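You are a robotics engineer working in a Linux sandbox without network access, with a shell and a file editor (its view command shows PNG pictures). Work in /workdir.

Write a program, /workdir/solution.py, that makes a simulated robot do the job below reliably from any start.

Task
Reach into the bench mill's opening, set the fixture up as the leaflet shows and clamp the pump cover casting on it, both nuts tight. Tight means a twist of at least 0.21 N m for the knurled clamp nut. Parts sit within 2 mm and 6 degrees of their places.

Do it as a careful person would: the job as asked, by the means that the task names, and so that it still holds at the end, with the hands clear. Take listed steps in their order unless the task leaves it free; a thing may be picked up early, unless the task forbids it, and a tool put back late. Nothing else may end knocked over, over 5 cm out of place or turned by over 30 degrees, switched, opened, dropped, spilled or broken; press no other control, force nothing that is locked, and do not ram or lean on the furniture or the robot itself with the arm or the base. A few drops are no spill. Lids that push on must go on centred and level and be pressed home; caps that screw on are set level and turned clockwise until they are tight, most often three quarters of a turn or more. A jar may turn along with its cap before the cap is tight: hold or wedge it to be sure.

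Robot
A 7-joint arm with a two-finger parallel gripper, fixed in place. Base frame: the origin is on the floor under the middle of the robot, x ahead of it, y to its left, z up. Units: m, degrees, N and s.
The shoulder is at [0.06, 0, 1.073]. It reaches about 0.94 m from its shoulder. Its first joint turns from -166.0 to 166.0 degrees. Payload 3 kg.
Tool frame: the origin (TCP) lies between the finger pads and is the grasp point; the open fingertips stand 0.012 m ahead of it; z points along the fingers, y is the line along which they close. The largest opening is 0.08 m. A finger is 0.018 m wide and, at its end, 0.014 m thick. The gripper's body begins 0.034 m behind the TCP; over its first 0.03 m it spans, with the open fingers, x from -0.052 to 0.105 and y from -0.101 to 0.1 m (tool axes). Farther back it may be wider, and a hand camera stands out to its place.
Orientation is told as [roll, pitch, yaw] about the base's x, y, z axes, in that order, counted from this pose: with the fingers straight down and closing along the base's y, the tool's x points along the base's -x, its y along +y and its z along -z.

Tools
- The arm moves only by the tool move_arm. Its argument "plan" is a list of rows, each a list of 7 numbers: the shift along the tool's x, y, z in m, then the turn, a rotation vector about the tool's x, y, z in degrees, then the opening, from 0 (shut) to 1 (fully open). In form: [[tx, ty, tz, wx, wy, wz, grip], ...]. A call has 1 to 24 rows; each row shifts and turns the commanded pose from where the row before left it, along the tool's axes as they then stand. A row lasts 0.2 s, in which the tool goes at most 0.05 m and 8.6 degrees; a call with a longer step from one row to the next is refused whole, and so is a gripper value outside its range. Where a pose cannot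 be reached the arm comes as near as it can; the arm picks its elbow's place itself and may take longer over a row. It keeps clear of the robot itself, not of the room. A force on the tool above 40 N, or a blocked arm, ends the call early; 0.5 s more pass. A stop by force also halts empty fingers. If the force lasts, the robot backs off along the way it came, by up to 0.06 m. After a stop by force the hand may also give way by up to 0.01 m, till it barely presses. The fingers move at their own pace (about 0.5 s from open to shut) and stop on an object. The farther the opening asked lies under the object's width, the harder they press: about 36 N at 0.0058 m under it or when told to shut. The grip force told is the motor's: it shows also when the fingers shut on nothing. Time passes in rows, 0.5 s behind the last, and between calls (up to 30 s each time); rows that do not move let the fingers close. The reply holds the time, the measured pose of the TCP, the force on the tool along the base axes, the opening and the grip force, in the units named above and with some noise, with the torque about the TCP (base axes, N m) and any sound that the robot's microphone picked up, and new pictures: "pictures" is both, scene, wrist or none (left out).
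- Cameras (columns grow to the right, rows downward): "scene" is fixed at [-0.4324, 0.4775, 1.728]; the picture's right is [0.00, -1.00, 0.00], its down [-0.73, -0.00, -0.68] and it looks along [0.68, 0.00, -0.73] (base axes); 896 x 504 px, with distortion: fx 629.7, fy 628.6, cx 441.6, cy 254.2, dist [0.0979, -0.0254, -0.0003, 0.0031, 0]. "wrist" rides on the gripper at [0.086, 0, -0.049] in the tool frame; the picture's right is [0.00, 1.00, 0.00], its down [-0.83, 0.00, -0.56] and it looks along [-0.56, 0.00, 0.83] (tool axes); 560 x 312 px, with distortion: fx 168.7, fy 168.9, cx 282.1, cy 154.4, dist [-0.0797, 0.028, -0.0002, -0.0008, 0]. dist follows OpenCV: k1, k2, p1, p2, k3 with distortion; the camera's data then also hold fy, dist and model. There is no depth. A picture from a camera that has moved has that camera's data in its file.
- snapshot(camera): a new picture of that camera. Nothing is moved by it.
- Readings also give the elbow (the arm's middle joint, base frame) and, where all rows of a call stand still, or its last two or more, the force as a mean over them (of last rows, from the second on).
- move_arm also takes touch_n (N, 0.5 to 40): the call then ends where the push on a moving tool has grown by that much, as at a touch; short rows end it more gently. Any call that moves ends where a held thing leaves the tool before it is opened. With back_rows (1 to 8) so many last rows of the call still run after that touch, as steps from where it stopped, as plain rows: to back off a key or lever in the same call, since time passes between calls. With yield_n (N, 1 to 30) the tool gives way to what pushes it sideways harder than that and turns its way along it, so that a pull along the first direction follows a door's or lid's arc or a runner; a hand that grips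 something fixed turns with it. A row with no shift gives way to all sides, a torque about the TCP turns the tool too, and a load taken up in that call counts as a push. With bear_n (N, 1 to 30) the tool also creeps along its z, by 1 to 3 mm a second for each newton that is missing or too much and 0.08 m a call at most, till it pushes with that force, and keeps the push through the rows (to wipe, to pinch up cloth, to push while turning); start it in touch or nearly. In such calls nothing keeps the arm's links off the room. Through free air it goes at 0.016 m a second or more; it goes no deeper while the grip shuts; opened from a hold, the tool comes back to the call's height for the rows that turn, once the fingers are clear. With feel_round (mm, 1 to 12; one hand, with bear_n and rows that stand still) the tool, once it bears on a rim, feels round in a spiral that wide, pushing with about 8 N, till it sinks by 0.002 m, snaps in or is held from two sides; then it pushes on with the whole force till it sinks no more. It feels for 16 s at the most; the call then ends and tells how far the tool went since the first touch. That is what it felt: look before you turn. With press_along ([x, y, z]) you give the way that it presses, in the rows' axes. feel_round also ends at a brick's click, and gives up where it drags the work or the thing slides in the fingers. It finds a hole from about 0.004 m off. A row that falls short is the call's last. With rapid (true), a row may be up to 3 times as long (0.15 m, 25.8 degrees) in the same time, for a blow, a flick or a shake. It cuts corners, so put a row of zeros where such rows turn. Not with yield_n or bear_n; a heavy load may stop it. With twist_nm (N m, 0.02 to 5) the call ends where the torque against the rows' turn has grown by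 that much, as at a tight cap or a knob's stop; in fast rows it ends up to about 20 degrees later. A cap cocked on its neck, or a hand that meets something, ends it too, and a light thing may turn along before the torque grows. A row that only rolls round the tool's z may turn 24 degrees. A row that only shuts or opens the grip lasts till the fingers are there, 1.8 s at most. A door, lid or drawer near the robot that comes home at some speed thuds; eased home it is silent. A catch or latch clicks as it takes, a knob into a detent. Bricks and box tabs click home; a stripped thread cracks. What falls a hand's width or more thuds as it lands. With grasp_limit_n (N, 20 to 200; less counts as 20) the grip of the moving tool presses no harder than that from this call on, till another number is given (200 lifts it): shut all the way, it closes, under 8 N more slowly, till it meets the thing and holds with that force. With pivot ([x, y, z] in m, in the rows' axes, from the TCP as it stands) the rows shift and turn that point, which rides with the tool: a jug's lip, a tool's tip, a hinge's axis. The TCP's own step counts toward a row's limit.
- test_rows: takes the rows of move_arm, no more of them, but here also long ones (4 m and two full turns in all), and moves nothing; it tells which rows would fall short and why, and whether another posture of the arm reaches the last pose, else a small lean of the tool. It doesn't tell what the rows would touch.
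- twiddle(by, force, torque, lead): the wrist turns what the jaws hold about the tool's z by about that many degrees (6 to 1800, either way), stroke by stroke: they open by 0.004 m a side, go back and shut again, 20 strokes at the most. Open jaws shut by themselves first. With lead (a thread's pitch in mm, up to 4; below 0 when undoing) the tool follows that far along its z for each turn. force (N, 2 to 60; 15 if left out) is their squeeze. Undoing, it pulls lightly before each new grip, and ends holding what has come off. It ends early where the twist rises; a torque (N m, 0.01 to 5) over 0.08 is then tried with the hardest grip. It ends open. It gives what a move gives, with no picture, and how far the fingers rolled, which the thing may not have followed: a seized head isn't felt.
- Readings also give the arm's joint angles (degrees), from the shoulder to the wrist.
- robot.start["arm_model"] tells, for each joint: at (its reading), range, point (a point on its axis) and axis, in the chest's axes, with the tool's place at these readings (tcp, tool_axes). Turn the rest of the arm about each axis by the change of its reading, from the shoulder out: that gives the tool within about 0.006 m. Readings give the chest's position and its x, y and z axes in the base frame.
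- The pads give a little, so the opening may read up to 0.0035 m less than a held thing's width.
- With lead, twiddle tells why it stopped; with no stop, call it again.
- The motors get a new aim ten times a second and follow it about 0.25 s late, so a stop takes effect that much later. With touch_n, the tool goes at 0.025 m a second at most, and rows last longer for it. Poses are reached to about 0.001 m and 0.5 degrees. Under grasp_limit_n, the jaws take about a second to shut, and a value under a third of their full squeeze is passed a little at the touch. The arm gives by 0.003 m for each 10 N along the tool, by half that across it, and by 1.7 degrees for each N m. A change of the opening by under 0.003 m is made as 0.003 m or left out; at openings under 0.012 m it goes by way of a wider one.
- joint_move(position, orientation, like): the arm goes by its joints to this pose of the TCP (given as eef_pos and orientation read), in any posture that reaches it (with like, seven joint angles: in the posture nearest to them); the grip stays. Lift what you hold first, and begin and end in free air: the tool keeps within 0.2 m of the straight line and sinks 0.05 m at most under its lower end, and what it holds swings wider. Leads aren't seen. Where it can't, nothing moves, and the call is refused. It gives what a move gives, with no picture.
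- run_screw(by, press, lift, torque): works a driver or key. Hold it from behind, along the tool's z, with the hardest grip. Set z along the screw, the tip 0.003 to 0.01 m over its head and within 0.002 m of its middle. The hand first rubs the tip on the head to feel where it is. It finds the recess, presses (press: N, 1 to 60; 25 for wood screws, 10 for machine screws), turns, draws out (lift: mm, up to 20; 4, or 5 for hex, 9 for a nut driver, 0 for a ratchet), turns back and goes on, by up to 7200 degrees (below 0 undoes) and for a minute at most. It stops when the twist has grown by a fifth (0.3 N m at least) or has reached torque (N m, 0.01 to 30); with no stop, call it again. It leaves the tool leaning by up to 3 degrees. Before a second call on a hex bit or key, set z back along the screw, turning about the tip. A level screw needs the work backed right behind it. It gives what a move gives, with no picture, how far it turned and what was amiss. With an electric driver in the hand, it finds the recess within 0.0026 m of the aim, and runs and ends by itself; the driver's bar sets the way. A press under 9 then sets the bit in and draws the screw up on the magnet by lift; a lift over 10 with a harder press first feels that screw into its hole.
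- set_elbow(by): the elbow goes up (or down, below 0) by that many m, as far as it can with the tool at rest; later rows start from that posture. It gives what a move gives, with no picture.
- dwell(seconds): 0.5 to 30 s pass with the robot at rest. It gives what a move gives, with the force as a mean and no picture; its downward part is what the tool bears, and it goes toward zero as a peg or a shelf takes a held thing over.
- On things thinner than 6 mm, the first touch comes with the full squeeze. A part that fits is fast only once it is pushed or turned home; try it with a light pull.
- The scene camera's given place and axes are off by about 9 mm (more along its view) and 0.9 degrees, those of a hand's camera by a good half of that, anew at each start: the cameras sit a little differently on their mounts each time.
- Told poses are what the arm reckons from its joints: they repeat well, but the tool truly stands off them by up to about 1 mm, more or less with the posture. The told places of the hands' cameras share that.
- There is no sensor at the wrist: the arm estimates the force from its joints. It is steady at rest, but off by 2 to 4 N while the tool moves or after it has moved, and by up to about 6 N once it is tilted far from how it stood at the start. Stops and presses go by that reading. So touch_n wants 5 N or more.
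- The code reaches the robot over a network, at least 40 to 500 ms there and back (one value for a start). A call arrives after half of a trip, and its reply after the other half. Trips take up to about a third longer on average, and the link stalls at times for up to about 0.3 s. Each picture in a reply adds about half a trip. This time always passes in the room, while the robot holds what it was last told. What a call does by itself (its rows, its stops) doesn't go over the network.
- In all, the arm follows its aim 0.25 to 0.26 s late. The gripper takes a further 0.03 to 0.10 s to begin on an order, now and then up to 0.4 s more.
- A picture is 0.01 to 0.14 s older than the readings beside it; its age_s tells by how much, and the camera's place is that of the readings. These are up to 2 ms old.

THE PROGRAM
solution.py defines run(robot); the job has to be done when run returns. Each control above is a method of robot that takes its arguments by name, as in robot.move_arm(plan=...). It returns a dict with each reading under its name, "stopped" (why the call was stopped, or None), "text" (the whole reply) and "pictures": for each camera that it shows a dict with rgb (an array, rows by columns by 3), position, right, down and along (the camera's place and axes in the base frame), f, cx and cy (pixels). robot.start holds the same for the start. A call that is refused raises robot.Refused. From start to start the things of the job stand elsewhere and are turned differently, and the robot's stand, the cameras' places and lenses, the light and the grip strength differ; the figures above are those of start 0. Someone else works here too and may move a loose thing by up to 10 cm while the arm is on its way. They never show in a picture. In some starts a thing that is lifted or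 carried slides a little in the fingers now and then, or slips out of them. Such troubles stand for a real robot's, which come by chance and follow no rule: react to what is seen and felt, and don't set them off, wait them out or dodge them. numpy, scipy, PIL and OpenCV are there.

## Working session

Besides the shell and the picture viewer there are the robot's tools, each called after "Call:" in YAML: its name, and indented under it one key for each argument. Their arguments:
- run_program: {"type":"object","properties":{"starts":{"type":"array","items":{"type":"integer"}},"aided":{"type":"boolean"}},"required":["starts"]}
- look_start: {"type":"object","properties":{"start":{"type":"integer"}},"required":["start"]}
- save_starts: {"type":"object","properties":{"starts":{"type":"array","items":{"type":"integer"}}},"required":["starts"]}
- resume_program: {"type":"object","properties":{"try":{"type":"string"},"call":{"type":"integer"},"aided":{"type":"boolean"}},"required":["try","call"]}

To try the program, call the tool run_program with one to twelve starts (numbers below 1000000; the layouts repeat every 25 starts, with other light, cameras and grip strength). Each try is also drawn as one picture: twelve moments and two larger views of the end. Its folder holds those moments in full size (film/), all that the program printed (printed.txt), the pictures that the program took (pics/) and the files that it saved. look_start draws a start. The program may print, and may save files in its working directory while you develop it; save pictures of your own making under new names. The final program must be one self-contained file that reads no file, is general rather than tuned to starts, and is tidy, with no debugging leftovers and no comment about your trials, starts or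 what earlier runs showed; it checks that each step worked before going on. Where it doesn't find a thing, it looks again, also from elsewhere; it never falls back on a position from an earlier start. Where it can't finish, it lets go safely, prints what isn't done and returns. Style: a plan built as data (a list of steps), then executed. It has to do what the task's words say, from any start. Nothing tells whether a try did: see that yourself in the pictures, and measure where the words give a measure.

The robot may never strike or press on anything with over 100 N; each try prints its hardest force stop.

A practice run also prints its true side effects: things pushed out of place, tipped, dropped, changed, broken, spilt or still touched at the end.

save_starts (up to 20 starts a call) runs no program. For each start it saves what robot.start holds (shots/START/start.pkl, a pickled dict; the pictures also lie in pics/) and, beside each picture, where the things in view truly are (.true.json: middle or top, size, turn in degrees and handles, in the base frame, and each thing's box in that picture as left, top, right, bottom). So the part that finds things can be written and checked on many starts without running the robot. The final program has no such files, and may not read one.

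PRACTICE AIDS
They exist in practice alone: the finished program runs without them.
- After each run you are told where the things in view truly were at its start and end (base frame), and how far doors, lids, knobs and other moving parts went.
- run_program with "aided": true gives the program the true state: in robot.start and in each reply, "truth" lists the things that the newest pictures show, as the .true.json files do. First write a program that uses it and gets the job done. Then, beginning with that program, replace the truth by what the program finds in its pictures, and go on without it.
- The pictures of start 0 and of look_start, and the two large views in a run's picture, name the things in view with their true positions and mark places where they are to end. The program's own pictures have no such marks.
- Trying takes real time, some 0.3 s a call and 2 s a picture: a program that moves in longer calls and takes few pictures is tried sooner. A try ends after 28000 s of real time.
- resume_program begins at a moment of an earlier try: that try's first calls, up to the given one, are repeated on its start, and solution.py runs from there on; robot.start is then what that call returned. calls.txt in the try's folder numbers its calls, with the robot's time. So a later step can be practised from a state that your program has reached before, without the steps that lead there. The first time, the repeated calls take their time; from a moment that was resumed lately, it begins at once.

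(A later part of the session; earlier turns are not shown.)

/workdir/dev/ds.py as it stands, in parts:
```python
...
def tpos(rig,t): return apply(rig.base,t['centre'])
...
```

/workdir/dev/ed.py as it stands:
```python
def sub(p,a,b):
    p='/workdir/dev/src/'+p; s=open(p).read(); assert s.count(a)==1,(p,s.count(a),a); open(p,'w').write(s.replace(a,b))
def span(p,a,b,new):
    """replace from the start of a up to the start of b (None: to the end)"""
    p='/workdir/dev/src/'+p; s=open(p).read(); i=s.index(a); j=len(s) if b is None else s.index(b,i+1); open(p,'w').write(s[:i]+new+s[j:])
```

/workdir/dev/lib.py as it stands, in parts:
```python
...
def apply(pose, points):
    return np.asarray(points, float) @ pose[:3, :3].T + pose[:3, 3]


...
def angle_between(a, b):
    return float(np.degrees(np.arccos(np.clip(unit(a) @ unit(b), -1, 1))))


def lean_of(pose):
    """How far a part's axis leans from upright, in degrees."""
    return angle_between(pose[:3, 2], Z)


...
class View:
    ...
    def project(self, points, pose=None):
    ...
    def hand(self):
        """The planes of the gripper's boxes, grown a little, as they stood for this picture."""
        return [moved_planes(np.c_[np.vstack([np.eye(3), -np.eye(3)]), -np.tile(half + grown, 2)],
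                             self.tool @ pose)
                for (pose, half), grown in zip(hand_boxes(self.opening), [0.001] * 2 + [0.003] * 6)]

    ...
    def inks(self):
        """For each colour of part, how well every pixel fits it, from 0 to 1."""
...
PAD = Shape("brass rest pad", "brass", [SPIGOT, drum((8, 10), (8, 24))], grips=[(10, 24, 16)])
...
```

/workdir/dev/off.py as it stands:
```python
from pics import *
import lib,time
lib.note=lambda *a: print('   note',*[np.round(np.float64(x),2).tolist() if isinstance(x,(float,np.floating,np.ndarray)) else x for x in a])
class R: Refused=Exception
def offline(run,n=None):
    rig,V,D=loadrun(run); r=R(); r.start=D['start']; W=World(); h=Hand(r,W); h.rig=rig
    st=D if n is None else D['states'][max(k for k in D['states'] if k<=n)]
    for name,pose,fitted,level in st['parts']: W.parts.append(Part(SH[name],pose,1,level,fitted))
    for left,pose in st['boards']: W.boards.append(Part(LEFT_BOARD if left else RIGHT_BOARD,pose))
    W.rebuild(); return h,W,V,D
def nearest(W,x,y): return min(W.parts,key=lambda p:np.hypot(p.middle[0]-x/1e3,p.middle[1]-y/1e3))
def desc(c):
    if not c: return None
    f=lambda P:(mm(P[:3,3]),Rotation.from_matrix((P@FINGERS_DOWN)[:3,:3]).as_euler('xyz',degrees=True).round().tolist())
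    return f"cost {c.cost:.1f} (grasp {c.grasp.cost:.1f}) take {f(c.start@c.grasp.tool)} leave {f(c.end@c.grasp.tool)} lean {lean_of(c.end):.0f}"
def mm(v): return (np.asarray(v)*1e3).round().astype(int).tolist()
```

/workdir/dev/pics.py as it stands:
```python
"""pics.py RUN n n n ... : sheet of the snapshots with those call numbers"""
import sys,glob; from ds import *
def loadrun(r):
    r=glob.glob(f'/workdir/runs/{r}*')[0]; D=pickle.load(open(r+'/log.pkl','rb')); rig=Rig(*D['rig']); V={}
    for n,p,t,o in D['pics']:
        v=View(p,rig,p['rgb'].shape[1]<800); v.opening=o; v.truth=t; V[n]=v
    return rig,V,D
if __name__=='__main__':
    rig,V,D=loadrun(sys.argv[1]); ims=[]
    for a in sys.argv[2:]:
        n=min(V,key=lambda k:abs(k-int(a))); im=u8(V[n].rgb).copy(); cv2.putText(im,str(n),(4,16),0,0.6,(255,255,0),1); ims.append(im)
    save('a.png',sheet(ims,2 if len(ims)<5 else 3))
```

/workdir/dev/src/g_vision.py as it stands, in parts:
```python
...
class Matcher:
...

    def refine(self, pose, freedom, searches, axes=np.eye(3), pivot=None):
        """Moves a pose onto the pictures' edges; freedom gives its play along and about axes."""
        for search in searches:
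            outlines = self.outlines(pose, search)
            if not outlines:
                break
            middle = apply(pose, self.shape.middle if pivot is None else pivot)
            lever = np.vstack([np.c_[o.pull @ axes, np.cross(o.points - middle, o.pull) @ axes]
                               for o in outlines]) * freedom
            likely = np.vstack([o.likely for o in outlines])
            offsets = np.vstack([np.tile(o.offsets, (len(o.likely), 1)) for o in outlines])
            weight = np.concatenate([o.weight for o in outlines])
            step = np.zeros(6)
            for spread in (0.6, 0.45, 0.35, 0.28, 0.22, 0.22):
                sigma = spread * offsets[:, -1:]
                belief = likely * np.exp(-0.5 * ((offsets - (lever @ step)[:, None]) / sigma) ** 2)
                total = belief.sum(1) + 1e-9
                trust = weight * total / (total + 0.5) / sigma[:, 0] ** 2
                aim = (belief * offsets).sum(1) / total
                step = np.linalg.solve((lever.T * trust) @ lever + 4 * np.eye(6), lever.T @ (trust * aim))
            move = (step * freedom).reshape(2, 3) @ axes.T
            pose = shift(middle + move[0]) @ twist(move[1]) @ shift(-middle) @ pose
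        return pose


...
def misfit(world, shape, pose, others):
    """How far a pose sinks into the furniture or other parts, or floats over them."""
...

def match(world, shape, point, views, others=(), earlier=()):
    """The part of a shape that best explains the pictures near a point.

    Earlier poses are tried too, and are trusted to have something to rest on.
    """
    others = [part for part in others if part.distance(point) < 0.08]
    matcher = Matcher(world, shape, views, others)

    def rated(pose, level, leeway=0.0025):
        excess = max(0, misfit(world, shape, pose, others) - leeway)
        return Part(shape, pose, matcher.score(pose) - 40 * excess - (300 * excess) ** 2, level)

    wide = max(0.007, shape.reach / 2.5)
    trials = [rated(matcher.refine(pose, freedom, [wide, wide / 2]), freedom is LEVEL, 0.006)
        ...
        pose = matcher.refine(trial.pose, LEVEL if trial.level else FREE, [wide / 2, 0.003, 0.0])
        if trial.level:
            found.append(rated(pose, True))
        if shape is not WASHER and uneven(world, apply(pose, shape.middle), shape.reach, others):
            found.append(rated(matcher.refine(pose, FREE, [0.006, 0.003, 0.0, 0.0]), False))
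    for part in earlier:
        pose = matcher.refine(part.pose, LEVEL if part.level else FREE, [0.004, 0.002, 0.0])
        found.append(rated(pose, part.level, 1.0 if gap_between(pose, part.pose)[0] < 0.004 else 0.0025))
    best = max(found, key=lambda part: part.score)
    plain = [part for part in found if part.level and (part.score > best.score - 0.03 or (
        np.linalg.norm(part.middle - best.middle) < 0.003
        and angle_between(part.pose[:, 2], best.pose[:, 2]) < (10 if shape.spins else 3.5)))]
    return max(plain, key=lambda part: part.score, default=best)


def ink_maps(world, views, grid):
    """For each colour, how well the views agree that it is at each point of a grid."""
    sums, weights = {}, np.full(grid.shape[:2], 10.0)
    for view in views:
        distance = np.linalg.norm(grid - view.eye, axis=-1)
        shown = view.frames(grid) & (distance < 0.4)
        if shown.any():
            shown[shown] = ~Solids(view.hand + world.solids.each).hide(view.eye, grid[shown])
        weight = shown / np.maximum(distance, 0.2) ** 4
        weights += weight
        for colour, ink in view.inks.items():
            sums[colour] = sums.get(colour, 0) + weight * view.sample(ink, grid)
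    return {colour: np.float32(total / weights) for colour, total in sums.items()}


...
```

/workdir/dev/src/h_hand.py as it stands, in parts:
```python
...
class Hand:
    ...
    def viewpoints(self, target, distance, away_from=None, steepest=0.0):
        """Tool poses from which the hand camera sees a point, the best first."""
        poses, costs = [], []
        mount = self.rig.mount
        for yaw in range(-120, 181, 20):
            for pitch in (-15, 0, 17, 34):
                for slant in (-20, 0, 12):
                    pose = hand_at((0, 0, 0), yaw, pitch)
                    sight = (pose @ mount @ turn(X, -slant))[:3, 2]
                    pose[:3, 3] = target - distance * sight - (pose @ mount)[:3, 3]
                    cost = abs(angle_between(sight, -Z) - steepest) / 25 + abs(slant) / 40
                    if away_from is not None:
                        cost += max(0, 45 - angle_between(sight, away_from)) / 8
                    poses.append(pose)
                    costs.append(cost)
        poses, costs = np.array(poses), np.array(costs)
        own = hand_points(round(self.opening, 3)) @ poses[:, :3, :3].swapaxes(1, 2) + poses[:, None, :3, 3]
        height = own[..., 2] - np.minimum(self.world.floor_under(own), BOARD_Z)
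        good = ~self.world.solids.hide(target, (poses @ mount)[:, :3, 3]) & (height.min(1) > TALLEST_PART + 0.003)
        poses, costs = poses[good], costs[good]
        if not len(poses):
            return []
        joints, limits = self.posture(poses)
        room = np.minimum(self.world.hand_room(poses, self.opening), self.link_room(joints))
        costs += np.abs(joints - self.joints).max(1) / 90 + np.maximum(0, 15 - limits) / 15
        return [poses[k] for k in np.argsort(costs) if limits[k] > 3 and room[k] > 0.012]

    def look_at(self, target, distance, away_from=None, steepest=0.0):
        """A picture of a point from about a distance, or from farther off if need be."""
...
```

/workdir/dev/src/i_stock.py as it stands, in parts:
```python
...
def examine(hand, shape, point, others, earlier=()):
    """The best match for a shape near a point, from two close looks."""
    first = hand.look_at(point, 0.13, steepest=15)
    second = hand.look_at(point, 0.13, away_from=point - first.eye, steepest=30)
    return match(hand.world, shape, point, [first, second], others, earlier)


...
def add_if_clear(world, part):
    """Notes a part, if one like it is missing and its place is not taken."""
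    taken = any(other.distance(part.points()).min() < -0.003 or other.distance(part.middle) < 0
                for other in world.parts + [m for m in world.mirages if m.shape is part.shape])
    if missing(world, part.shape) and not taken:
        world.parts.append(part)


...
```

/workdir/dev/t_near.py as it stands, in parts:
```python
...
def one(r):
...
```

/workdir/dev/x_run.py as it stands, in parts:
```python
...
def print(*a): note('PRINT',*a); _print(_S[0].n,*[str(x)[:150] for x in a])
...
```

```bash
cd /workdir/dev; python - <<'E'
from ed import *
sub('g_vision.py','''    def refine(self, pose, freedom, searches''','''    def colour_covered(self, pose):
        """How much of the shape's colour in the pictures falls within its silhouette."""
        total = 0.0
        for view in self.views:
            ink = view.inks[self.shape.colour]
            inside = np.zeros(ink.shape, np.uint8)
            for lump in self.shape.lumps:
                cv2.fillConvexPoly(inside, cv2.convexHull(np.int32(view.project(apply(pose, lump)).round())), 1)
            total += (ink[inside > 0] - 0.25).sum()
        return max(total, 0.0)

    def refine(self, pose, freedom, searches''')
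sub('g_vision.py','''        excess = max(0, misfit(world, shape, pose, others) - leeway)
''','''        excess = max(0, misfit(world, shape, pose, others) - leeway)
        excess += 0.01 * any(mirage.shape is shape and alike(shape, mirage.pose, pose, 0.006, 30)
                             for mirage in world.mirages)
''')
span('g_vision.py','''    best = max(found, key=lambda part: part.score)''','def ink_maps','''    merits = np.array([part.score for part in found])
    if shape.painted and shape.spins:
        covered = np.array([matcher.colour_covered(part.pose) for part in found])
        merits += 0.3 * covered / (covered.max() + 1)
    best = found[merits.argmax()]
    plain = [part.level and (merit > merits.max() - 0.03 or alike(shape, part.pose, best.pose, 0.003,
                                                                  10 if shape.spins else 3.5))
             for part, merit in zip(found, merits)]
    return found[np.argmax(merits + 100 * np.array(plain))]


''')
sub('g_vision.py','''def match(world''','''def alike(shape, one, other, distance, angle):
    """Whether two poses of a shape have about the same middle and the same axis."""
    apart = np.linalg.norm(apply(one, shape.middle) - apply(other, shape.middle))
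    return apart < distance and angle_between(one[:, 2], other[:, 2]) < angle


def match(world''')
sub('i_stock.py','''                for other in world.parts + [m for m in world.mirages if m.shape is part.shape])''','''                for other in world.parts)''')
sub('i_stock.py','''    first = hand.look_at(point, 0.13, steepest=15)
    second = hand.look_at(point, 0.13, away_from=point - first.eye, steepest=30)
    return match(hand.world, shape, point, [first, second], others, earlier)''','''    views = [hand.look_at(point, 0.13, steepest=15)]
    with suppress(Trouble):
        views.append(hand.look_at(point, 0.13, away_from=point - views[0].eye, steepest=30))
    return match(hand.world, shape, point, views, others, earlier)''')
sub('h_hand.py','''                    if away_from is not None:
                        cost += max(0, 45 - angle_between(sight, away_from)) / 8
                    poses.append(pose)
                    costs.append(cost)
''','''                    apart = 90 if away_from is None else angle_between(sight, away_from)
                    if apart > 12:
                        poses.append(pose)
                        costs.append(cost + max(0, 45 - apart) / 8)
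''')
E
python build.py x_log.py x_run.py; cat > t_m3.py <<'E'
from off import *
h,W,V,D=offline('021_start109',166)
for p in ([0.060,0.2207,0.742],[0.064,0.221,0.742]):
  for vs in ([164,166],[196,198]):
    m=match(W,PAD,np.array(p),[V[k] for k in vs],[]); print(mm(m.middle),lean_of(m.pose),m.score)
E
python t_m3.py; sed -n 1,40p t_near.py; cat res
```

```text
[64, 221, 738] 90.00000001908693 0.41409213801781847
[64, 221, 738] 90.0000000080547 0.40896730700149087
[64, 221, 738] 90.00000001906939 0.4144719078755089
[64, 221, 738] 90.00000000854372 0.4084395025997216
from t_fit import *
from multiprocessing import Pool
cv2.setNumThreads(1)
def one(r):
    rig,V,D=load(r); rig.bench_colour=bench_ref(V); W=World(); find_boards(W,[v for v in V if v.tag=='survey']); out=[];S={};ims=[]; rng=np.random.default_rng(0)
    for i,v in enumerate(V):
        if v.tag!='near': continue
        vs=[v]+([V[i+1]] if i+1<len(V) and V[i+1].tag=='near2' else []); t=v.part; s=SH[t['name']]
        if not any(u['name']==t['name'] and np.linalg.norm(np.subtract(u['centre'],t['centre']))<0.002 for u in vs[-1].truth): continue
        p=tpos(rig,t); P=match(W,s,p+rng.normal(0,0.002,3),vs); d=np.linalg.norm(P.middle-p); S.setdefault(s.name,[]).append(P.score)
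        if t['tilt'] not in(0,90,180) or not P.level or d>0.004 or abs(lean_of(P.pose)-t['tilt'])>3:
            out.append(f"{r[-3:]} {s.name} d={d*1e3:.1f} sc={P.score:.2f} lean {lean_of(P.pose):.0f} vs {t['tilt']} level {P.level}")
            if d>0.004 or abs(lean_of(P.pose)-t['tilt'])>3:
                ims+=[cv2.resize(draw(u,s,P.pose,b,*((80,2) if s in(CLAMP,CASTING) else (32,5))),(240,240),interpolation=cv2.INTER_AREA) for u,b in zip(vs,Matcher(W,s,vs).blockers)]
        if s is WASHER:
            b=W.boards[0]
        if s is PIN:
            for q in [apply(W.boards[0].pose,c) for c in ((0.125,0.075,0.02),(-0.125,0.075,0.02),(0.125,-0.075,0.02),(-0.125,-0.075,0.02),(0.035,0.03,0.02),(-0.025,0.03,0.02))]:
                if 0.03<np.linalg.norm(q-p)<0.08: S.setdefault('falsepin',[]).append(-match(W,s,q,vs).score)
    S['ims']=ims
    return out,S
if __name__=='__main__':
    A={}
    with Pool(2) as pool:
        for out,S in pool.imap(one,RUNS):
            for o in out: print(o)
            for k in S: A.setdefault(k,[]).extend(S[k])
    ims=A.pop('ims'); ims and save('b.png',sheet(ims[:24],6))
    for k,a in A.items(): print(k,np.sort(a)[:5].round(2),np.median(a).round(2))
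#!/bin/bash
# res RUN "step name" nsteps : build a resume program; prints the call to resume from
f=$(ls -d /workdir/runs/$1*|head -1)
read n m < <(awk -v s="# STEP $2" '/^[0-9]/{n=$1; if($2!="snap")m=$1} index($0,s){print n,m; exit}' $f/calls.log)
echo "RES=('$1',$n,$3)" > /tmp/cfg.py; cd /workdir/dev; python build.py x_log.py x_run.py /tmp/cfg.py x_res.py; echo try $(basename $f) call $m
```

```bash
cd /workdir/dev; timeout 560 python t_near.py 2>&1 | tail -50
```

```text
101 strap clamp d=0.9 sc=0.53 lean 42 vs 42 level False
101 knurled clamp nut d=0.6 sc=0.63 lean 46 vs 49 level True
102 strap clamp d=0.4 sc=0.59 lean 41 vs 42 level False
108 strap clamp d=0.4 sc=0.66 lean 11 vs 11 level False
109 knurled clamp nut d=0.6 sc=0.67 lean 63 vs 61 level False
109 strap clamp d=0.3 sc=0.59 lean 17 vs 17 level False
113 knurled clamp nut d=2.2 sc=0.79 lean 22 vs 24 level False
115 strap clamp d=1.0 sc=0.67 lean 18 vs 18 level False
116 brass rest pad d=1.6 sc=0.74 lean 6 vs 4 level False
116 brass rest pad d=1.3 sc=0.63 lean 3 vs 4 level False
118 strap clamp d=1.8 sc=0.45 lean 21 vs 23 level False
118 knurled clamp nut d=0.5 sc=0.59 lean 61 vs 60 level False
123 strap clamp d=0.8 sc=0.58 lean 37 vs 36 level False
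locating pin [0.49 0.53 0.55 0.55 0.58] 0.63
brass rest pad [0.49 0.53 0.56 0.59 0.61] 0.69
heel post [0.46 0.48 0.5  0.52 0.53] 0.64
thick washer [0.36 0.44 0.44 0.46 0.5 ] 0.61
strap clamp [0.44 0.45 0.5  0.51 0.52] 0.6
knurled clamp nut [0.55 0.57 0.59 0.59 0.62] 0.7
pump cover casting [0.47 0.48 0.5  0.52 0.56] 0.58
falsepin [-0.49 -0.38 -0.31 -0.27 -0.22] -0.2
```

Call:
run_program:
  starts: [109,116,117,118,119,120,121,122,123,124]
  aided: true

```text
start 109: the program ran to its end; ended at 692 s after 396 calls; force stops 0; side effects: none; picture: runs/022_start109/film.png
truly, at the start (base frame, m): brass rest pad middle [0.054, 0.721, 0.742], turned 147.0 degrees; brass rest pad middle [0.361, 0.72, 0.742], turned -26.0 degrees; brass rest pad middle [0.245, 0.399, 0.742], turned 107.0 degrees; locating pin middle [0.171, 0.506, 0.75], turned -164.0 degrees; heel post middle [0.108, 0.512, 0.75], turned -141.0 degrees; strap clamp middle [0.465, 0.178, 0.736], turned 64.0 degrees; thick washer middle [0.087, 0.638, 0.755], turned 45.0 degrees; locating pin middle [0.276, 0.359, 0.75], turned -141.0 degrees; heel post middle [0.284, 0.431, 0.75], turned -69.0 degrees; strap clamp middle [0.687, 0.169, 0.748], turned -36.0 degrees; thick washer middle [0.13, 0.596, 0.755], turned 45.0 degrees; pump cover casting middle [0.714, 0.278, 0.745], turned -45.0 degrees; knurled clamp nut middle [0.544, 0.104, 0.743], turned 135.0 degrees
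truly, at the end (base frame, m): brass rest pad middle [0.414, 0.542, 0.837], turned -136.0 degrees; brass rest pad middle [0.196, 0.718, 0.753], turned -47.0 degrees; brass rest pad middle [0.486, 0.47, 0.837], turned 167.0 degrees; locating pin middle [0.171, 0.506, 0.75], turned -164.0 degrees; heel post middle [0.108, 0.512, 0.75], turned -141.0 degrees; strap clamp middle [0.465, 0.178, 0.736], turned 64.0 degrees; thick washer middle [0.087, 0.639, 0.755], turned 45.0 degrees; locating pin middle [0.276, 0.359, 0.75], turned -141.0 degrees; heel post middle [0.284, 0.431, 0.75], turned -69.0 degrees; strap clamp middle [0.687, 0.169, 0.748], turned -36.0 degrees; thick washer middle [0.13, 0.596, 0.755], turned 45.0 degrees; pump cover casting middle [0.714, 0.278, 0.745], turned -45.0 degrees; knurled clamp nut middle [0.544, 0.104, 0.743], turned 135.0 degrees; knurled clamp nut middle [0.754, 0.368, 0.739], turned 10.0 degrees; parts board middle [0.585, 0.184, 0.737], turned -41.0 degrees; parts board middle [0.168, 0.677, 0.743], turned -45.0 degrees
176 front rest pad: the brass rest pad is no longer where it was
235 front rest pad: no free way for the arm
242 front rest pad: no free way for the arm
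252 front rest pad: no free way for the arm
393 front rest pad: no free way for the arm
393 Stopped: no free way for the arm. Not done: front rest pad, left locating pin, right locating pin, left heel post, right heel post, casting, left stra

start 116: the program ran to its end; ended at 3096 s after 1816 calls; force stops 0; side effects: none; picture: runs/022_start116/film.png
truly, at the start (base frame, m): brass rest pad middle [0.276, 0.613, 0.747], turned -30.0 degrees; brass rest pad middle [0.108, 0.66, 0.747], turned 2.0 degrees; brass rest pad middle [0.146, 0.738, 0.742], turned 135.0 degrees; locating pin middle [-0.002, 0.599, 0.75], turned -120.0 degrees; heel post middle [0.233, 0.549, 0.75], turned -145.0 degrees; thick washer middle [0.052, 0.532, 0.755], turned 45.0 degrees; locating pin middle [0.065, 0.677, 0.75], turned 164.0 degrees; heel post middle [0.056, 0.725, 0.75], turned 60.0 degrees; strap clamp middle [0.375, 0.156, 0.736], turned -92.0 degrees; thick washer middle [0.094, 0.49, 0.755], turned 45.0 degrees; pump cover casting middle [0.705, 0.176, 0.745], turned -138.0 degrees; knurled clamp nut middle [0.541, 0.136, 0.754], turned 96.0 degrees; knurled clamp nut middle [0.63, 0.005, 0.739], turned 157.0 degrees
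truly, at the end (base frame, m): heel post middle [0.496, 0.318, 0.845], turned -1.0 degrees; strap clamp middle [0.282, 0.53, 0.801], turned -47.0 degrees; thick washer middle [0.052, 0.532, 0.755], turned 45.0 degrees; locating pin middle [0.363, 0.401, 0.846], turned -160.0 degrees; heel post middle [0.332, 0.482, 0.845], turned -169.0 degrees; strap clamp middle [0.353, 0.462, 0.863], turned 135.0 degrees; thick washer middle [0.094, 0.49, 0.755], turned 45.0 degrees; pump cover casting middle [0.407, 0.395, 0.865], turned -44.0 degrees; knurled clamp nut middle [0.503, 0.064, 0.754], turned 105.0 degrees; knurled clamp nut middle [0.63, 0.005, 0.739], turned 157.0 degrees; parts board middle [0.532, 0.073, 0.737], turned -45.0 degrees; parts board middle [0.133, 0.571, 0.743], turned -45.0 degrees
168 right rest pad: the hand met something on its way down
205 front rest pad: the hand met something on its way down
216 front rest pad: the hand met something on its way down
230 front rest pad: the hand met something on its way down
433 left strap clamp: no place to look from
442 left strap clamp: the strap clamp is no longer where it was
648 stock: missing ['strap clamp']
686 left strap clamp: no place to look from
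697 left strap clamp: the strap clamp is no longer where it was
938 stock: missing ['strap clamp']
996 right strap clamp: no loose strap clamp has been found
1208 stock: missing ['strap clamp']
1208 right strap clamp: no loose strap clamp has been found
1412 stock: missing ['strap clamp']
1412 right strap clamp: no loose strap clamp has been found
1613 stock: missing ['strap clamp']
1613 right strap clamp: no loose strap clamp has been found
1812 stock: missing ['strap clamp']
1812 right strap clamp: no loose strap clamp has been found
1812 Stopped: no loose strap clamp has been found. Not done: right strap clamp, left washer, right washer, left nut on its stud, right nut on its stud, lef

start 117: the program ran to its end; ended at 940 s after 418 calls; force stops 0; side effects: none; picture: runs/022_start117/film.png
truly, at the start (base frame, m): brass rest pad middle [0.157, 0.54, 0.742], turned 9.0 degrees; brass rest pad middle [0.188, 0.485, 0.742], turned 146.0 degrees; brass rest pad middle [0.124, 0.512, 0.742], turned -82.0 degrees; locating pin middle [0.063, 0.741, 0.75], turned 121.0 degrees; heel post middle [0.248, 0.614, 0.75], turned 171.0 degrees; strap clamp middle [0.446, 0.163, 0.736], turned -59.0 degrees; thick washer middle [0.087, 0.638, 0.755], turned 45.0 degrees; locating pin middle [0.077, 0.775, 0.75], turned 1.0 degrees; heel post middle [0.018, 0.779, 0.75], turned -43.0 degrees; strap clamp middle [0.567, 0.022, 0.736], turned -31.0 degrees; thick washer middle [0.13, 0.596, 0.755], turned 45.0 degrees; pump cover casting middle [0.702, 0.392, 0.745], turned -133.0 degrees; knurled clamp nut middle [0.725, 0.279, 0.739], turned 77.0 degrees; knurled clamp nut middle [0.518, 0.163, 0.754], turned -176.0 degrees
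truly, at the end (base frame, m): locating pin middle [0.399, 0.506, 0.845], turned 149.0 degrees; strap clamp middle [0.511, 0.445, 0.863], turned -45.0 degrees; locating pin middle [0.449, 0.455, 0.846], turned 73.0 degrees; strap clamp middle [0.388, 0.568, 0.863], turned 135.0 degrees; pump cover casting middle [0.443, 0.499, 0.864], turned -45.0 degrees; knurled clamp nut middle [0.389, 0.567, 0.883], turned -10.0 degrees; knurled clamp nut middle [0.511, 0.445, 0.883], turned 99.0 degrees; parts board middle [0.564, 0.164, 0.737], turned -48.0 degrees; parts board middle [0.168, 0.677, 0.743], turned -45.0 degrees
415 The fixture is set up and the casting is clamped.

start 118: the program ran to its end; ended at 1505 s after 721 calls; force stops 0; side effects: none; picture: runs/022_start118/film.png
truly, at the start (base frame, m): brass rest pad middle [0.018, 0.549, 0.742], turned -179.0 degrees; brass rest pad middle [0.19, 0.384, 0.742], turned 57.0 degrees; brass rest pad middle [0.147, 0.741, 0.742], turned -111.0 degrees; locating pin middle [0.176, 0.438, 0.75], turned -98.0 degrees; heel post middle [0.253, 0.344, 0.75], turned -161.0 degrees; strap clamp middle [0.588, -0.031, 0.736], turned -49.0 degrees; thick washer middle [0.087, 0.568, 0.755], turned 45.0 degrees; locating pin middle [0.304, 0.616, 0.75], turned 92.0 degrees; heel post middle [0.15, 0.792, 0.75], turned -65.0 degrees; thick washer middle [0.129, 0.525, 0.755], turned 45.0 degrees; pump cover casting middle [0.729, 0.283, 0.745], turned -22.0 degrees; knurled clamp nut middle [0.604, 0.021, 0.744], turned -60.0 degrees; knurled clamp nut middle [0.67, 0.177, 0.739], turned -108.0 degrees
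truly, at the end (base frame, m): locating pin middle [0.399, 0.435, 0.845], turned 27.0 degrees; heel post middle [0.532, 0.353, 0.845], turned -26.0 degrees; strap clamp middle [0.388, 0.498, 0.863], turned 135.0 degrees; thick washer middle [0.51, 0.375, 0.871], turned 134.0 degrees; locating pin middle [0.448, 0.383, 0.842], turned -12.0 degrees; heel post middle [0.368, 0.518, 0.845], turned -157.0 degrees; strap clamp middle [0.512, 0.374, 0.863], turned -45.0 degrees; thick washer middle [0.389, 0.497, 0.871], turned 66.0 degrees; pump cover casting middle [0.442, 0.429, 0.864], turned -45.0 degrees; knurled clamp nut middle [0.389, 0.496, 0.883], turned -43.0 degrees; knurled clamp nut middle [0.511, 0.375, 0.883], turned -165.0 degrees; parts board middle [0.578, 0.119, 0.737], turned -45.0 degrees; parts board middle [0.168, 0.607, 0.743], turned -45.0 degrees
372 casting: the pump cover casting left the fingers
608 left nut on its stud: the knurled clamp nut is no longer where it was
718 The fixture is set up and the casting is clamped.

start 119: the program ran to its end; ended at 1482 s after 875 calls; force stops 0; side effects: none; picture: runs/022_start119/film.png
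truly, at the start (base frame, m): brass rest pad middle [0.07, 0.765, 0.742], turned 47.0 degrees; brass rest pad middle [0.018, 0.715, 0.742], turned -5.0 degrees; brass rest pad middle [0.175, 0.496, 0.742], turned 8.0 degrees; locating pin middle [0.017, 0.597, 0.75], turned 95.0 degrees; heel post middle [0.058, 0.718, 0.739], turned 43.0 degrees; strap clamp middle [0.448, 0.204, 0.736], turned 109.0 degrees; thick washer middle [0.089, 0.631, 0.755], turned 42.0 degrees; locating pin middle [0.169, 0.817, 0.75], turned -177.0 degrees; heel post middle [0.239, 0.468, 0.75], turned 166.0 degrees; strap clamp middle [0.597, 0.182, 0.751], turned 46.0 degrees; thick washer middle [0.129, 0.587, 0.755], turned 42.0 degrees; pump cover casting middle [0.747, 0.34, 0.745], turned 111.0 degrees; knurled clamp nut middle [0.638, 0.101, 0.739], turned 168.0 degrees; knurled clamp nut middle [0.713, 0.133, 0.739], turned -81.0 degrees
truly, at the end (base frame, m): brass rest pad middle [0.413, 0.542, 0.837], turned 117.0 degrees; brass rest pad middle [0.418, 0.474, 0.837], turned 133.0 degrees; locating pin middle [0.399, 0.506, 0.845], turned 126.0 degrees; heel post middle [0.532, 0.424, 0.845], turned -10.0 degrees; strap clamp middle [0.511, 0.444, 0.863], turned -45.0 degrees; thick washer middle [0.388, 0.567, 0.871], turned 122.0 degrees; locating pin middle [0.45, 0.455, 0.845], turned 24.0 degrees; heel post middle [0.368, 0.588, 0.845], turned 62.0 degrees; strap clamp middle [0.388, 0.568, 0.863], turned 135.0 degrees; thick washer middle [0.281, 0.525, 0.762], turned -10.0 degrees; pump cover casting middle [0.443, 0.499, 0.864], turned -45.0 degrees; knurled clamp nut middle [0.638, 0.101, 0.739], turned 168.0 degrees; knurled clamp nut middle [0.713, 0.133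, 0.739], turned -81.0 degrees; parts board middle [0.172, 0.666, 0.743], turned -48.0 degrees; parts board middle [0.586, 0.185, 0.737], turned -46.0 degrees
60 left rest pad: the brass rest pad left the fingers
106 left rest pad: the brass rest pad left the fingers
470 right strap clamp: the strap clamp left the fingers
563 right washer: the thick washer left the fingers
668 right washer: no way was found to take the thick washer
733 right washer: no way was found to take the thick washer
804 right washer: no way was found to take the thick washer
872 right washer: no way was found to take the thick washer
872 Stopped: no way was found to take the thick washer. Not done: right washer, left nut on its stud, right nut on its stud, left nut tight, right nut tig

start 120: the program ran to its end; ended at 1134 s after 446 calls; force stops 0; side effects: none; picture: runs/022_start120/film.png
truly, at the start (base frame, m): brass rest pad middle [0.164, 0.376, 0.742], turned -80.0 degrees; brass rest pad middle [-0.001, 0.515, 0.742], turned 140.0 degrees; brass rest pad middle [0.183, 0.341, 0.742], turned 149.0 degrees; locating pin middle [0.046, 0.579, 0.75], turned -52.0 degrees; heel post middle [0.373, 0.627, 0.75], turned -105.0 degrees; strap clamp middle [0.742, 0.05, 0.736], turned -39.0 degrees; thick washer middle [0.087, 0.497, 0.755], turned 45.0 degrees; locating pin middle [0.004, 0.471, 0.737], turned 133.0 degrees; heel post middle [0.329, 0.592, 0.75], turned 110.0 degrees; strap clamp middle [0.465, 0.025, 0.736], turned -37.0 degrees; thick washer middle [0.129, 0.455, 0.755], turned 45.0 degrees; pump cover casting middle [0.714, 0.222, 0.745], turned 50.0 degrees; knurled clamp nut middle [0.322, 0.155, 0.739], turned 15.0 degrees; knurled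 clamp nut middle [0.765, 0.143, 0.739], turned -128.0 degrees
truly, at the end (base frame, m): brass rest pad middle [0.413, 0.328, 0.843], turned 135.0 degrees; locating pin middle [0.4, 0.365, 0.846], turned -34.0 degrees; strap clamp middle [0.388, 0.427, 0.863], turned 135.0 degrees; heel post middle [0.368, 0.447, 0.845], turned 110.0 degrees; strap clamp middle [0.512, 0.303, 0.863], turned -47.0 degrees; thick washer middle [0.389, 0.425, 0.871], turned 67.0 degrees; pump cover casting middle [0.445, 0.357, 0.864], turned -46.0 degrees; knurled clamp nut middle [0.389, 0.426, 0.883], turned 162.0 degrees; knurled clamp nut middle [0.511, 0.304, 0.883], turned -128.0 degrees; parts board middle [0.578, 0.048, 0.737], turned -45.0 degrees; parts board middle [0.168, 0.536, 0.743], turned -45.0 degrees
443 The fixture is set up and the casting is clamped.

start 121: the program ran to its end; ended at 1656 s after 494 calls; force stops 0; side effects: none; picture: runs/022_start121/film.png
truly, at the start (base frame, m): brass rest pad middle [0.28, 0.579, 0.742], turned 116.0 degrees; brass rest pad middle [0.372, 0.307, 0.742], turned 7.0 degrees; brass rest pad middle [0.141, 0.524, 0.742], turned -98.0 degrees; locating pin middle [0.178, 0.504, 0.75], turned 136.0 degrees; heel post middle [0.484, 0.594, 0.739], turned -49.0 degrees; strap clamp middle [0.836, -0.076, 0.736], turned -56.0 degrees; thick washer middle [0.264, 0.462, 0.755], turned 45.0 degrees; locating pin middle [0.424, 0.216, 0.75], turned -147.0 degrees; heel post middle [0.477, 0.486, 0.75], turned -132.0 degrees; strap clamp middle [0.758, 0.067, 0.751], turned 60.0 degrees; thick washer middle [0.306, 0.419, 0.755], turned 45.0 degrees; knurled clamp nut middle [0.566, 0.096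, 0.739], turned 154.0 degrees; knurled clamp nut middle [0.595, 0.026, 0.739], turned 87.0 degrees; parts board middle [0.345, 0.501, 0.743], turned -45.0 degrees
truly, at the end (base frame, m): brass rest pad middle [0.594, 0.298, 0.837], turned 38.0 degrees; brass rest pad middle [0.59, 0.365, 0.837], turned 82.0 degrees; locating pin middle [0.576, 0.329, 0.846], turned 174.0 degrees; heel post middle [0.708, 0.247, 0.845], turned -34.0 degrees; strap clamp middle [0.565, 0.391, 0.863], turned 135.0 degrees; thick washer middle [0.566, 0.39, 0.871], turned 135.0 degrees; locating pin middle [0.627, 0.278, 0.846], turned -76.0 degrees; heel post middle [0.544, 0.411, 0.845], turned 178.0 degrees; strap clamp middle [0.688, 0.267, 0.863], turned -45.0 degrees; thick washer middle [0.687, 0.268, 0.871], turned 69.0 degrees; pump cover casting middle [0.62, 0.322, 0.864], turned -45.0 degrees; knurled clamp nut middle [0.687, 0.269, 0.883], turned 98.0 degrees; knurled clamp nut middle [0.566, 0.39, 0.883], turned 46.0 degrees; parts board middle [0.737, -0.008, 0.737], turned -42.0 degrees; parts board middle [0.345, 0.501, 0.743], turned -45.0 degrees
480 right nut tight: the nut did not come tight: None
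491 The fixture is set up and the casting is clamped.

start 122: the program ran to its end; ended at 1047 s after 428 calls; force stops 0; side effects: none; picture: runs/022_start122/film.png
truly, at the start (base frame, m): brass rest pad middle [0.578, 0.43, 0.742], turned -64.0 degrees; brass rest pad middle [0.445, 0.332, 0.742], turned 17.0 degrees; brass rest pad middle [0.484, -0.067, 0.742], turned -87.0 degrees; locating pin middle [0.47, 0.124, 0.75], turned -132.0 degrees; heel post middle [0.506, 0.424, 0.739], turned -173.0 degrees; strap clamp middle [0.498, -0.244, 0.751], turned -148.0 degrees; thick washer middle [0.513, 0.34, 0.755], turned 0.0 degrees; locating pin middle [0.661, 0.438, 0.75], turned -66.0 degrees; heel post middle [0.457, 0.217, 0.75], turned 153.0 degrees; strap clamp middle [0.597, -0.323, 0.751], turned -16.0 degrees; thick washer middle [0.513, 0.28, 0.755], turned 0.0 degrees; pump cover casting middle [0.733, -0.327, 0.745], turned -81.0 degrees; knurled clamp nut middle [0.495, -0.128, 0.739], turned 129.0 degrees; knurled clamp nut middle [0.524, -0.385, 0.754], turned 13.0 degrees; parts board middle [0.533, -0.325, 0.737], turned -89.0 degrees
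truly, at the end (base frame, m): brass rest pad middle [0.631, -0.01, 0.837], turned -52.0 degrees; locating pin middle [0.64, 0.026, 0.845], turned -98.0 degrees; strap clamp middle [0.676, -0.096, 0.863], turned -90.0 degrees; locating pin middle [0.64, -0.046, 0.845], turned 14.0 degrees; heel post middle [0.676, 0.106, 0.845], turned -97.0 degrees; strap clamp middle [0.677, 0.076, 0.863], turned 89.0 degrees; thick washer middle [0.677, 0.076, 0.871], turned 22.0 degrees; pump cover casting middle [0.667, -0.01, 0.864], turned -90.0 degrees; knurled clamp nut middle [0.676, 0.076, 0.883], turned -89.0 degrees; parts board middle [0.533, -0.325, 0.737], turned -89.0 degrees; parts board middle [0.598, 0.31, 0.743], turned -90.0 degrees
425 The fixture is set up and the casting is clamped.

start 123: the program ran to its end; ended at 1222 s after 543 calls; force stops 0; side effects: none; picture: runs/022_start123/film.png
truly, at the start (base frame, m): brass rest pad middle [0.117, 0.741, 0.742], turned 53.0 degrees; brass rest pad middle [0.241, 0.556, 0.742], turned -71.0 degrees; brass rest pad middle [0.304, 0.356, 0.742], turned 123.0 degrees; locating pin middle [0.317, 0.627, 0.737], turned -131.0 degrees; heel post middle [0.173, 0.468, 0.75], turned -41.0 degrees; strap clamp middle [0.478, 0.176, 0.736], turned -67.0 degrees; thick washer middle [0.104, 0.591, 0.755], turned 45.0 degrees; locating pin middle [0.081, 0.695, 0.75], turned 26.0 degrees; heel post middle [0.227, 0.413, 0.75], turned 24.0 degrees; strap clamp middle [0.699, 0.127, 0.747], turned -130.0 degrees; thick washer middle [0.147, 0.548, 0.755], turned 45.0 degrees; pump cover casting middle [0.768, 0.319, 0.745], turned 40.0 degrees; knurled clamp nut middle [0.547, 0.189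, 0.754], turned -29.0 degrees; knurled clamp nut middle [0.597, 0.031, 0.739], turned -23.0 degrees
truly, at the end (base frame, m): locating pin middle [0.485, 0.42, 0.845], turned -101.0 degrees; strap clamp middle [0.425, 0.532, 0.863], turned 135.0 degrees; thick washer middle [0.546, 0.41, 0.871], turned 136.0 degrees; locating pin middle [0.434, 0.47, 0.845], turned 57.0 degrees; heel post middle [0.403, 0.553, 0.845], turned 121.0 degrees; strap clamp middle [0.547, 0.409, 0.863], turned -45.0 degrees; thick washer middle [0.424, 0.532, 0.871], turned 135.0 degrees; pump cover casting middle [0.479, 0.464, 0.864], turned -45.0 degrees; knurled clamp nut middle [0.424, 0.532, 0.883], turned -9.0 degrees; knurled clamp nut middle [0.546, 0.41, 0.883], turned -64.0 degrees; parts board middle [0.616, 0.166, 0.737], turned -50.0 degrees; parts board middle [0.185, 0.63, 0.743], turned -45.0 degrees
298 casting: the pump cover casting left the fingers
540 The fixture is set up and the casting is clamped.

start 124: the program ran to its end; ended at 457 s after 286 calls; force stops 0; side effects: none; picture: runs/022_start124/film.png
truly, at the start (base frame, m): brass rest pad middle [0.407, 0.34, 0.742], turned -44.0 degrees; brass rest pad middle [0.793, 0.272, 0.742], turned -38.0 degrees; brass rest pad middle [0.517, 0.507, 0.742], turned 176.0 degrees; locating pin middle [0.39, 0.488, 0.75], turned -127.0 degrees; heel post middle [0.583, 0.278, 0.755], turned -13.0 degrees; strap clamp middle [0.48, -0.255, 0.751], turned 106.0 degrees; thick washer middle [0.463, 0.39, 0.755], turned 0.0 degrees; locating pin middle [0.401, 0.105, 0.75], turned -64.0 degrees; heel post middle [0.43, 0.199, 0.75], turned 174.0 degrees; strap clamp middle [0.552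, -0.34, 0.751], turned 128.0 degrees; thick washer middle [0.463, 0.33, 0.755], turned 0.0 degrees; pump cover casting middle [0.707, -0.34, 0.745], turned 63.0 degrees; knurled clamp nut middle [0.396, -0.308, 0.739], turned -101.0 degrees; knurled clamp nut middle [0.436, -0.173, 0.739], turned 172.0 degrees; parts board middle [0.548, 0.36, 0.743], turned -90.0 degrees
truly, at the end (base frame, m): brass rest pad middle [0.626, -0.011, 0.837], turned 40.0 degrees; brass rest pad middle [0.793, 0.272, 0.742], turned -38.0 degrees; brass rest pad middle [0.626, 0.091, 0.837], turned -86.0 degrees; locating pin middle [0.39, 0.488, 0.75], turned -127.0 degrees; heel post middle [0.583, 0.278, 0.755], turned -13.0 degrees; strap clamp middle [0.48, -0.255, 0.751], turned 106.0 degrees; thick washer middle [0.463, 0.39, 0.755], turned 0.0 degrees; locating pin middle [0.401, 0.105, 0.75], turned -64.0 degrees; heel post middle [0.43, 0.199, 0.75], turned 174.0 degrees; strap clamp middle [0.552, -0.34, 0.751], turned 128.0 degrees; thick washer middle [0.463, 0.33, 0.755], turned 0.0 degrees; pump cover casting middle [0.707, -0.34, 0.745], turned 63.0 degrees; knurled clamp nut middle [0.396, -0.308, 0.739], turned -101.0 degrees; knurled clamp nut middle [0.436, -0.173, 0.739], turned 172.0 degrees; parts board middle [0.493, -0.275, 0.737], turned -90.0 degrees; parts board middle [0.548, 0.36, 0.743], turned -90.0 degrees
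122 front rest pad: no way was found to take the brass rest pad
158 front rest pad: no way was found to take the brass rest pad
196 front rest pad: no way was found to take the brass rest pad
234 front rest pad: no way was found to take the brass rest pad
282 front rest pad: no way was found to take the brass rest pad
282 Stopped: no way was found to take the brass rest pad. Not done: front rest pad, left locating pin, right locating pin, left heel post, right heel post
```

```bash
cd /workdir/dev; cat t_end.py; python t_end.py 022; python t_end.py 021
```

```text
from off import *
import sys
for run in [r.split('/')[-1] for a in sys.argv[1:] for r in sorted(glob.glob(f'/workdir/runs/{a}*'))]:
    rig,V,D=loadrun(run); last={}
    for n in sorted(V):
        for t in V[n].truth or []:
            p=tpos(rig,t)
            if t['name'] in SH and p[2]>0.83 and abs(p[1])<0.14:
                k=min((s for s in PLAN if s.shape.name==t['name'] and s.action is fit),key=lambda s:np.linalg.norm(s.seat[:2,3]-p[:2]))
                c=apply(k.seat,(k.shape.corners.min(0)+k.shape.corners.max(0))/2)
                if np.linalg.norm(p-c)<0.01: last[k.name]=(p-c,(t['yaw']+heading_of(rig.base[:,0])-heading_of(k.seat[:,0])+45)%90-45,k.shape)
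    print(run,' '.join(f"{k.split()[-1][:4]}({d[0]*1e3:.1f},{d[1]*1e3:.1f}{'' if s.spins else ',%.0f'%a})" for k,(d,a,s) in last.items()))
022_start109 pad(-0.8,-0.3) pad(-0.3,-0.1)
022_start116 pad(-0.1,-1.2) pad(-0.2,-1.0) pin(0.5,-0.3) pin(0.5,-0.4) post(-0.1,-1.1) post(-0.2,-1.1) cast(1.1,0.4,1) clam(0.6,-1.1,-0)
022_start117 pad(0.4,-0.7) pad(0.2,-0.5) pad(0.1,-0.5) pin(0.3,-0.4) pin(-0.5,0.2) post(0.6,-0.6) post(0.1,-0.5) cast(0.1,-0.4,-0) clam(0.5,0.1,-0) clam(0.1,0.2,-0) wash(0.5,-0.3) wash(-0.6,-0.1) stud(0.5,-0.3) stud(0.1,-0.8)
022_start118 pad(0.0,-0.0) pad(-0.6,-0.5) pad(-0.2,0.1) pin(-0.7,-0.6) pin(-2.8,-0.0) post(-0.0,0.0) post(-0.6,-0.6) cast(-0.9,0.9,0) clam(0.0,0.8,0) clam(0.1,-0.6,0) wash(0.0,0.3) wash(-0.6,0.5) stud(-0.7,-0.4) stud(0.1,-0.2)
022_start119 pad(-0.2,0.6) pad(0.7,0.1) pad(0.3,-0.1) pin(0.5,-0.0) pin(0.6,-0.1) post(0.4,-0.0) post(0.8,0.0) cast(0.4,0.1,0) clam(0.5,0.7,0) clam(0.0,0.0,0) wash(-0.2,1.0)
022_start120 pad(-0.1,-0.4) pad(-0.1,-0.2) pad(-7.4,-0.3) pin(0.5,-0.9) pin(-0.9,-1.0) post(-0.1,-0.3) post(-0.8,-0.9) cast(0.4,-2.3,-1) clam(-0.1,0.4,-0) clam(-0.1,-1.0,-2) wash(-0.8,-0.7) wash(0.6,0.2) stud(-0.1,-0.0) stud(-0.1,-0.5)
022_start121 pad(0.3,-0.1) pad(0.2,0.1) pad(0.7,0.8) pin(0.9,-0.6) pin(0.9,-0.7) post(0.4,-0.0) post(0.1,0.1) cast(0.8,-0.6,-0) clam(1.1,0.0,-0) clam(0.2,-0.6,-0) wash(1.1,-0.4) wash(0.2,-0.2) stud(1.1,-0.4) stud(0.9,0.5)
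022_start122 pad(-0.3,0.1) pad(-0.3,0.1) pad(-0.3,0.2) pin(-0.3,0.2) pin(-0.3,0.2) post(-0.2,0.1) post(-0.4,0.1) cast(0.4,0.2,-0) clam(0.8,-0.9,-1) clam(-0.4,1.1,-0) wash(0.8,0.1) wash(-0.4,0.1) stud(-0.2,0.1) stud(-0.4,0.1)
022_start123 pad(0.6,0.5) pad(0.9,0.7) pad(0.5,0.5) pin(-0.1,-0.1) pin(0.8,0.4) post(0.4,0.6) post(1.0,0.6) cast(1.2,-0.0,0) clam(1.2,-0.9,0) clam(0.9,-0.1,0) wash(0.5,0.9) wash(0.9,0.3) stud(0.5,0.9) stud(0.9,0.3)
022_start124 pad(-0.6,-1.3) pad(0.2,-1.3)
021_start101 pad(0.5,-0.4) pad(-0.3,-0.9) pad(0.2,-0.3) pin(-1.0,-1.6) pin(1.0,-1.0) post(-0.2,-1.0) post(-0.4,-1.0) cast(0.2,-0.2,2) clam(-0.2,-1.7,-0) clam(-0.3,-0.3,-0) wash(-0.2,-0.7) wash(-0.3,0.1) stud(-0.2,-0.7) stud(0.4,-0.6)
021_start104 pad(-0.6,0.1) pad(-0.6,0.1) pad(-0.6,0.1) pin(0.4,0.1) pin(-0.6,0.1) post(-0.6,0.1) post(-0.7,0.1) cast(0.1,-0.8,-0) clam(0.4,0.1,-0) clam(-0.7,0.1,-0) wash(-0.6,0.1) wash(-0.7,0.1) stud(-0.6,0.1) stud(-0.7,0.1)
021_start105 pad(0.0,-0.1) pad(-0.1,-0.1) pad(-0.0,0.0) pin(0.0,0.0) pin(-0.1,0.0) post(0.2,-0.1) post(-0.3,-0.1) cast(0.7,0.1,-0) clam(0.1,-0.1,-0) clam(-0.2,-0.1,-0) wash(0.1,-0.1) wash(-0.2,-0.1) stud(0.1,-0.1) stud(-0.2,-0.1)
021_start109 pad(0.6,-0.4) pad(-0.6,-0.9)
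021_start112 pad(1.0,-0.1) pad(0.7,0.1) pad(0.6,0.2) pin(0.9,0.2) pin(0.7,0.1) post(1.2,-0.0) post(0.5,0.1) cast(0.6,0.2,-0) clam(1.1,-0.7,-0) clam(0.6,0.8,-0) wash(0.4,-0.4) wash(-0.1,0.5) stud(1.1,0.3) stud(0.6,-0.2)
021_start113 pad(-1.1,-1.3) pad(-0.7,-1.3) pad(-0.9,-1.5) pin(-1.0,-0.4) pin(-0.8,-0.4) post(-1.4,-1.3) post(-0.5,-1.3) cast(-0.2,-0.2,0) clam(-0.2,-0.3,0) clam(-0.6,-1.3,0) wash(-1.2,-1.3) wash(-0.6,-1.3) stud(-1.2,-1.3) stud(-0.6,-1.3)
```

```bash
cd /workdir/dev; cat > t_track.py <<'E'
"""t_track.py RUN name x y (station mm): truth history near there"""
from off import *
rig,V,D=loadrun(sys.argv[1]); xy=np.array([float(a) for a in sys.argv[3:5]])/1e3; last=None
for n in sorted(V):
    for t in V[n].truth or []:
        p=tpos(rig,t)
        if sys.argv[2] in t['name'] and np.linalg.norm(p[:2]-xy)<(float(sys.argv[5])/1e3 if len(sys.argv)>5 else 0.02):
            s=(np.round(p*1e3,0).tolist(),t['tilt'])
            if s!=last: print(n,np.round(p*1e3,1).tolist(),t['tilt'],t['yaw'])
            last=s
E
python t_track.py 022_start118 pin -36 -36; python t_track.py 022_start120 pad -45 0; grep -n "STEP\|seat" ../runs/022_start120/calls.log | head -24
```

```text
302 [-36.7, -35.3, 867.0] 1 28.0
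309 [-38.8, -36.0, 841.0] 95 -16.0
718 [-38.8, -36.0, 842.0] 92 -12.0
118 [-50.3, 0.4, 850.0] 26 145.0
126 [-49.6, 1.1, 843.0] 90 136.0
274 [-51.0, -0.3, 843.0] 98 133.0
281 [-51.0, -0.3, 843.0] 101 133.0
354 [-51.0, -0.3, 843.0] 100 133.0
435 [-52.4, -0.3, 843.0] 91 135.0
443 [-52.4, -0.3, 843.0] 92 135.0
54:   # STEP left rest pad cpu 20.98
84:   # seat brass rest pad 0.76 0.39 1.18
85:   # STEP right rest pad cpu 24.33
114:   # seat brass rest pad 0.7 0.33 3.12
115:   # STEP front rest pad cpu 26.18
150:   # seat brass rest pad 0.49 1.48 3.52
151:   # STEP left locating pin cpu 31.61
180:   # seat locating pin 0.63 0.1 2.96
181:   # STEP right locating pin cpu 34.9
213:   # seat locating pin 0.55 1.48 4.61
214:   # STEP left heel post cpu 39.17
260:   # seat heel post 0.64 0.37 1.67
261:   # STEP right heel post cpu 50.22
298:   # seat heel post 0.62 1.42 0.61
299:   # STEP casting cpu 57.95
342:   # seat pump cover casting 0.45 2.99 1.54
343:   # STEP left strap clamp cpu 64.21
372:   # seat strap clamp 0.42 1.21 0.03
373:   # STEP right strap clamp cpu 67.12
404:   # seat strap clamp 0.51 0.71 0.32
405:   # STEP left washer cpu 69.62
433:   # seat thick washer 0.69 0.57 2.79
434:   # STEP right washer cpu 71.43
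462:   # seat thick washer 0.57 0.34 2.06
```

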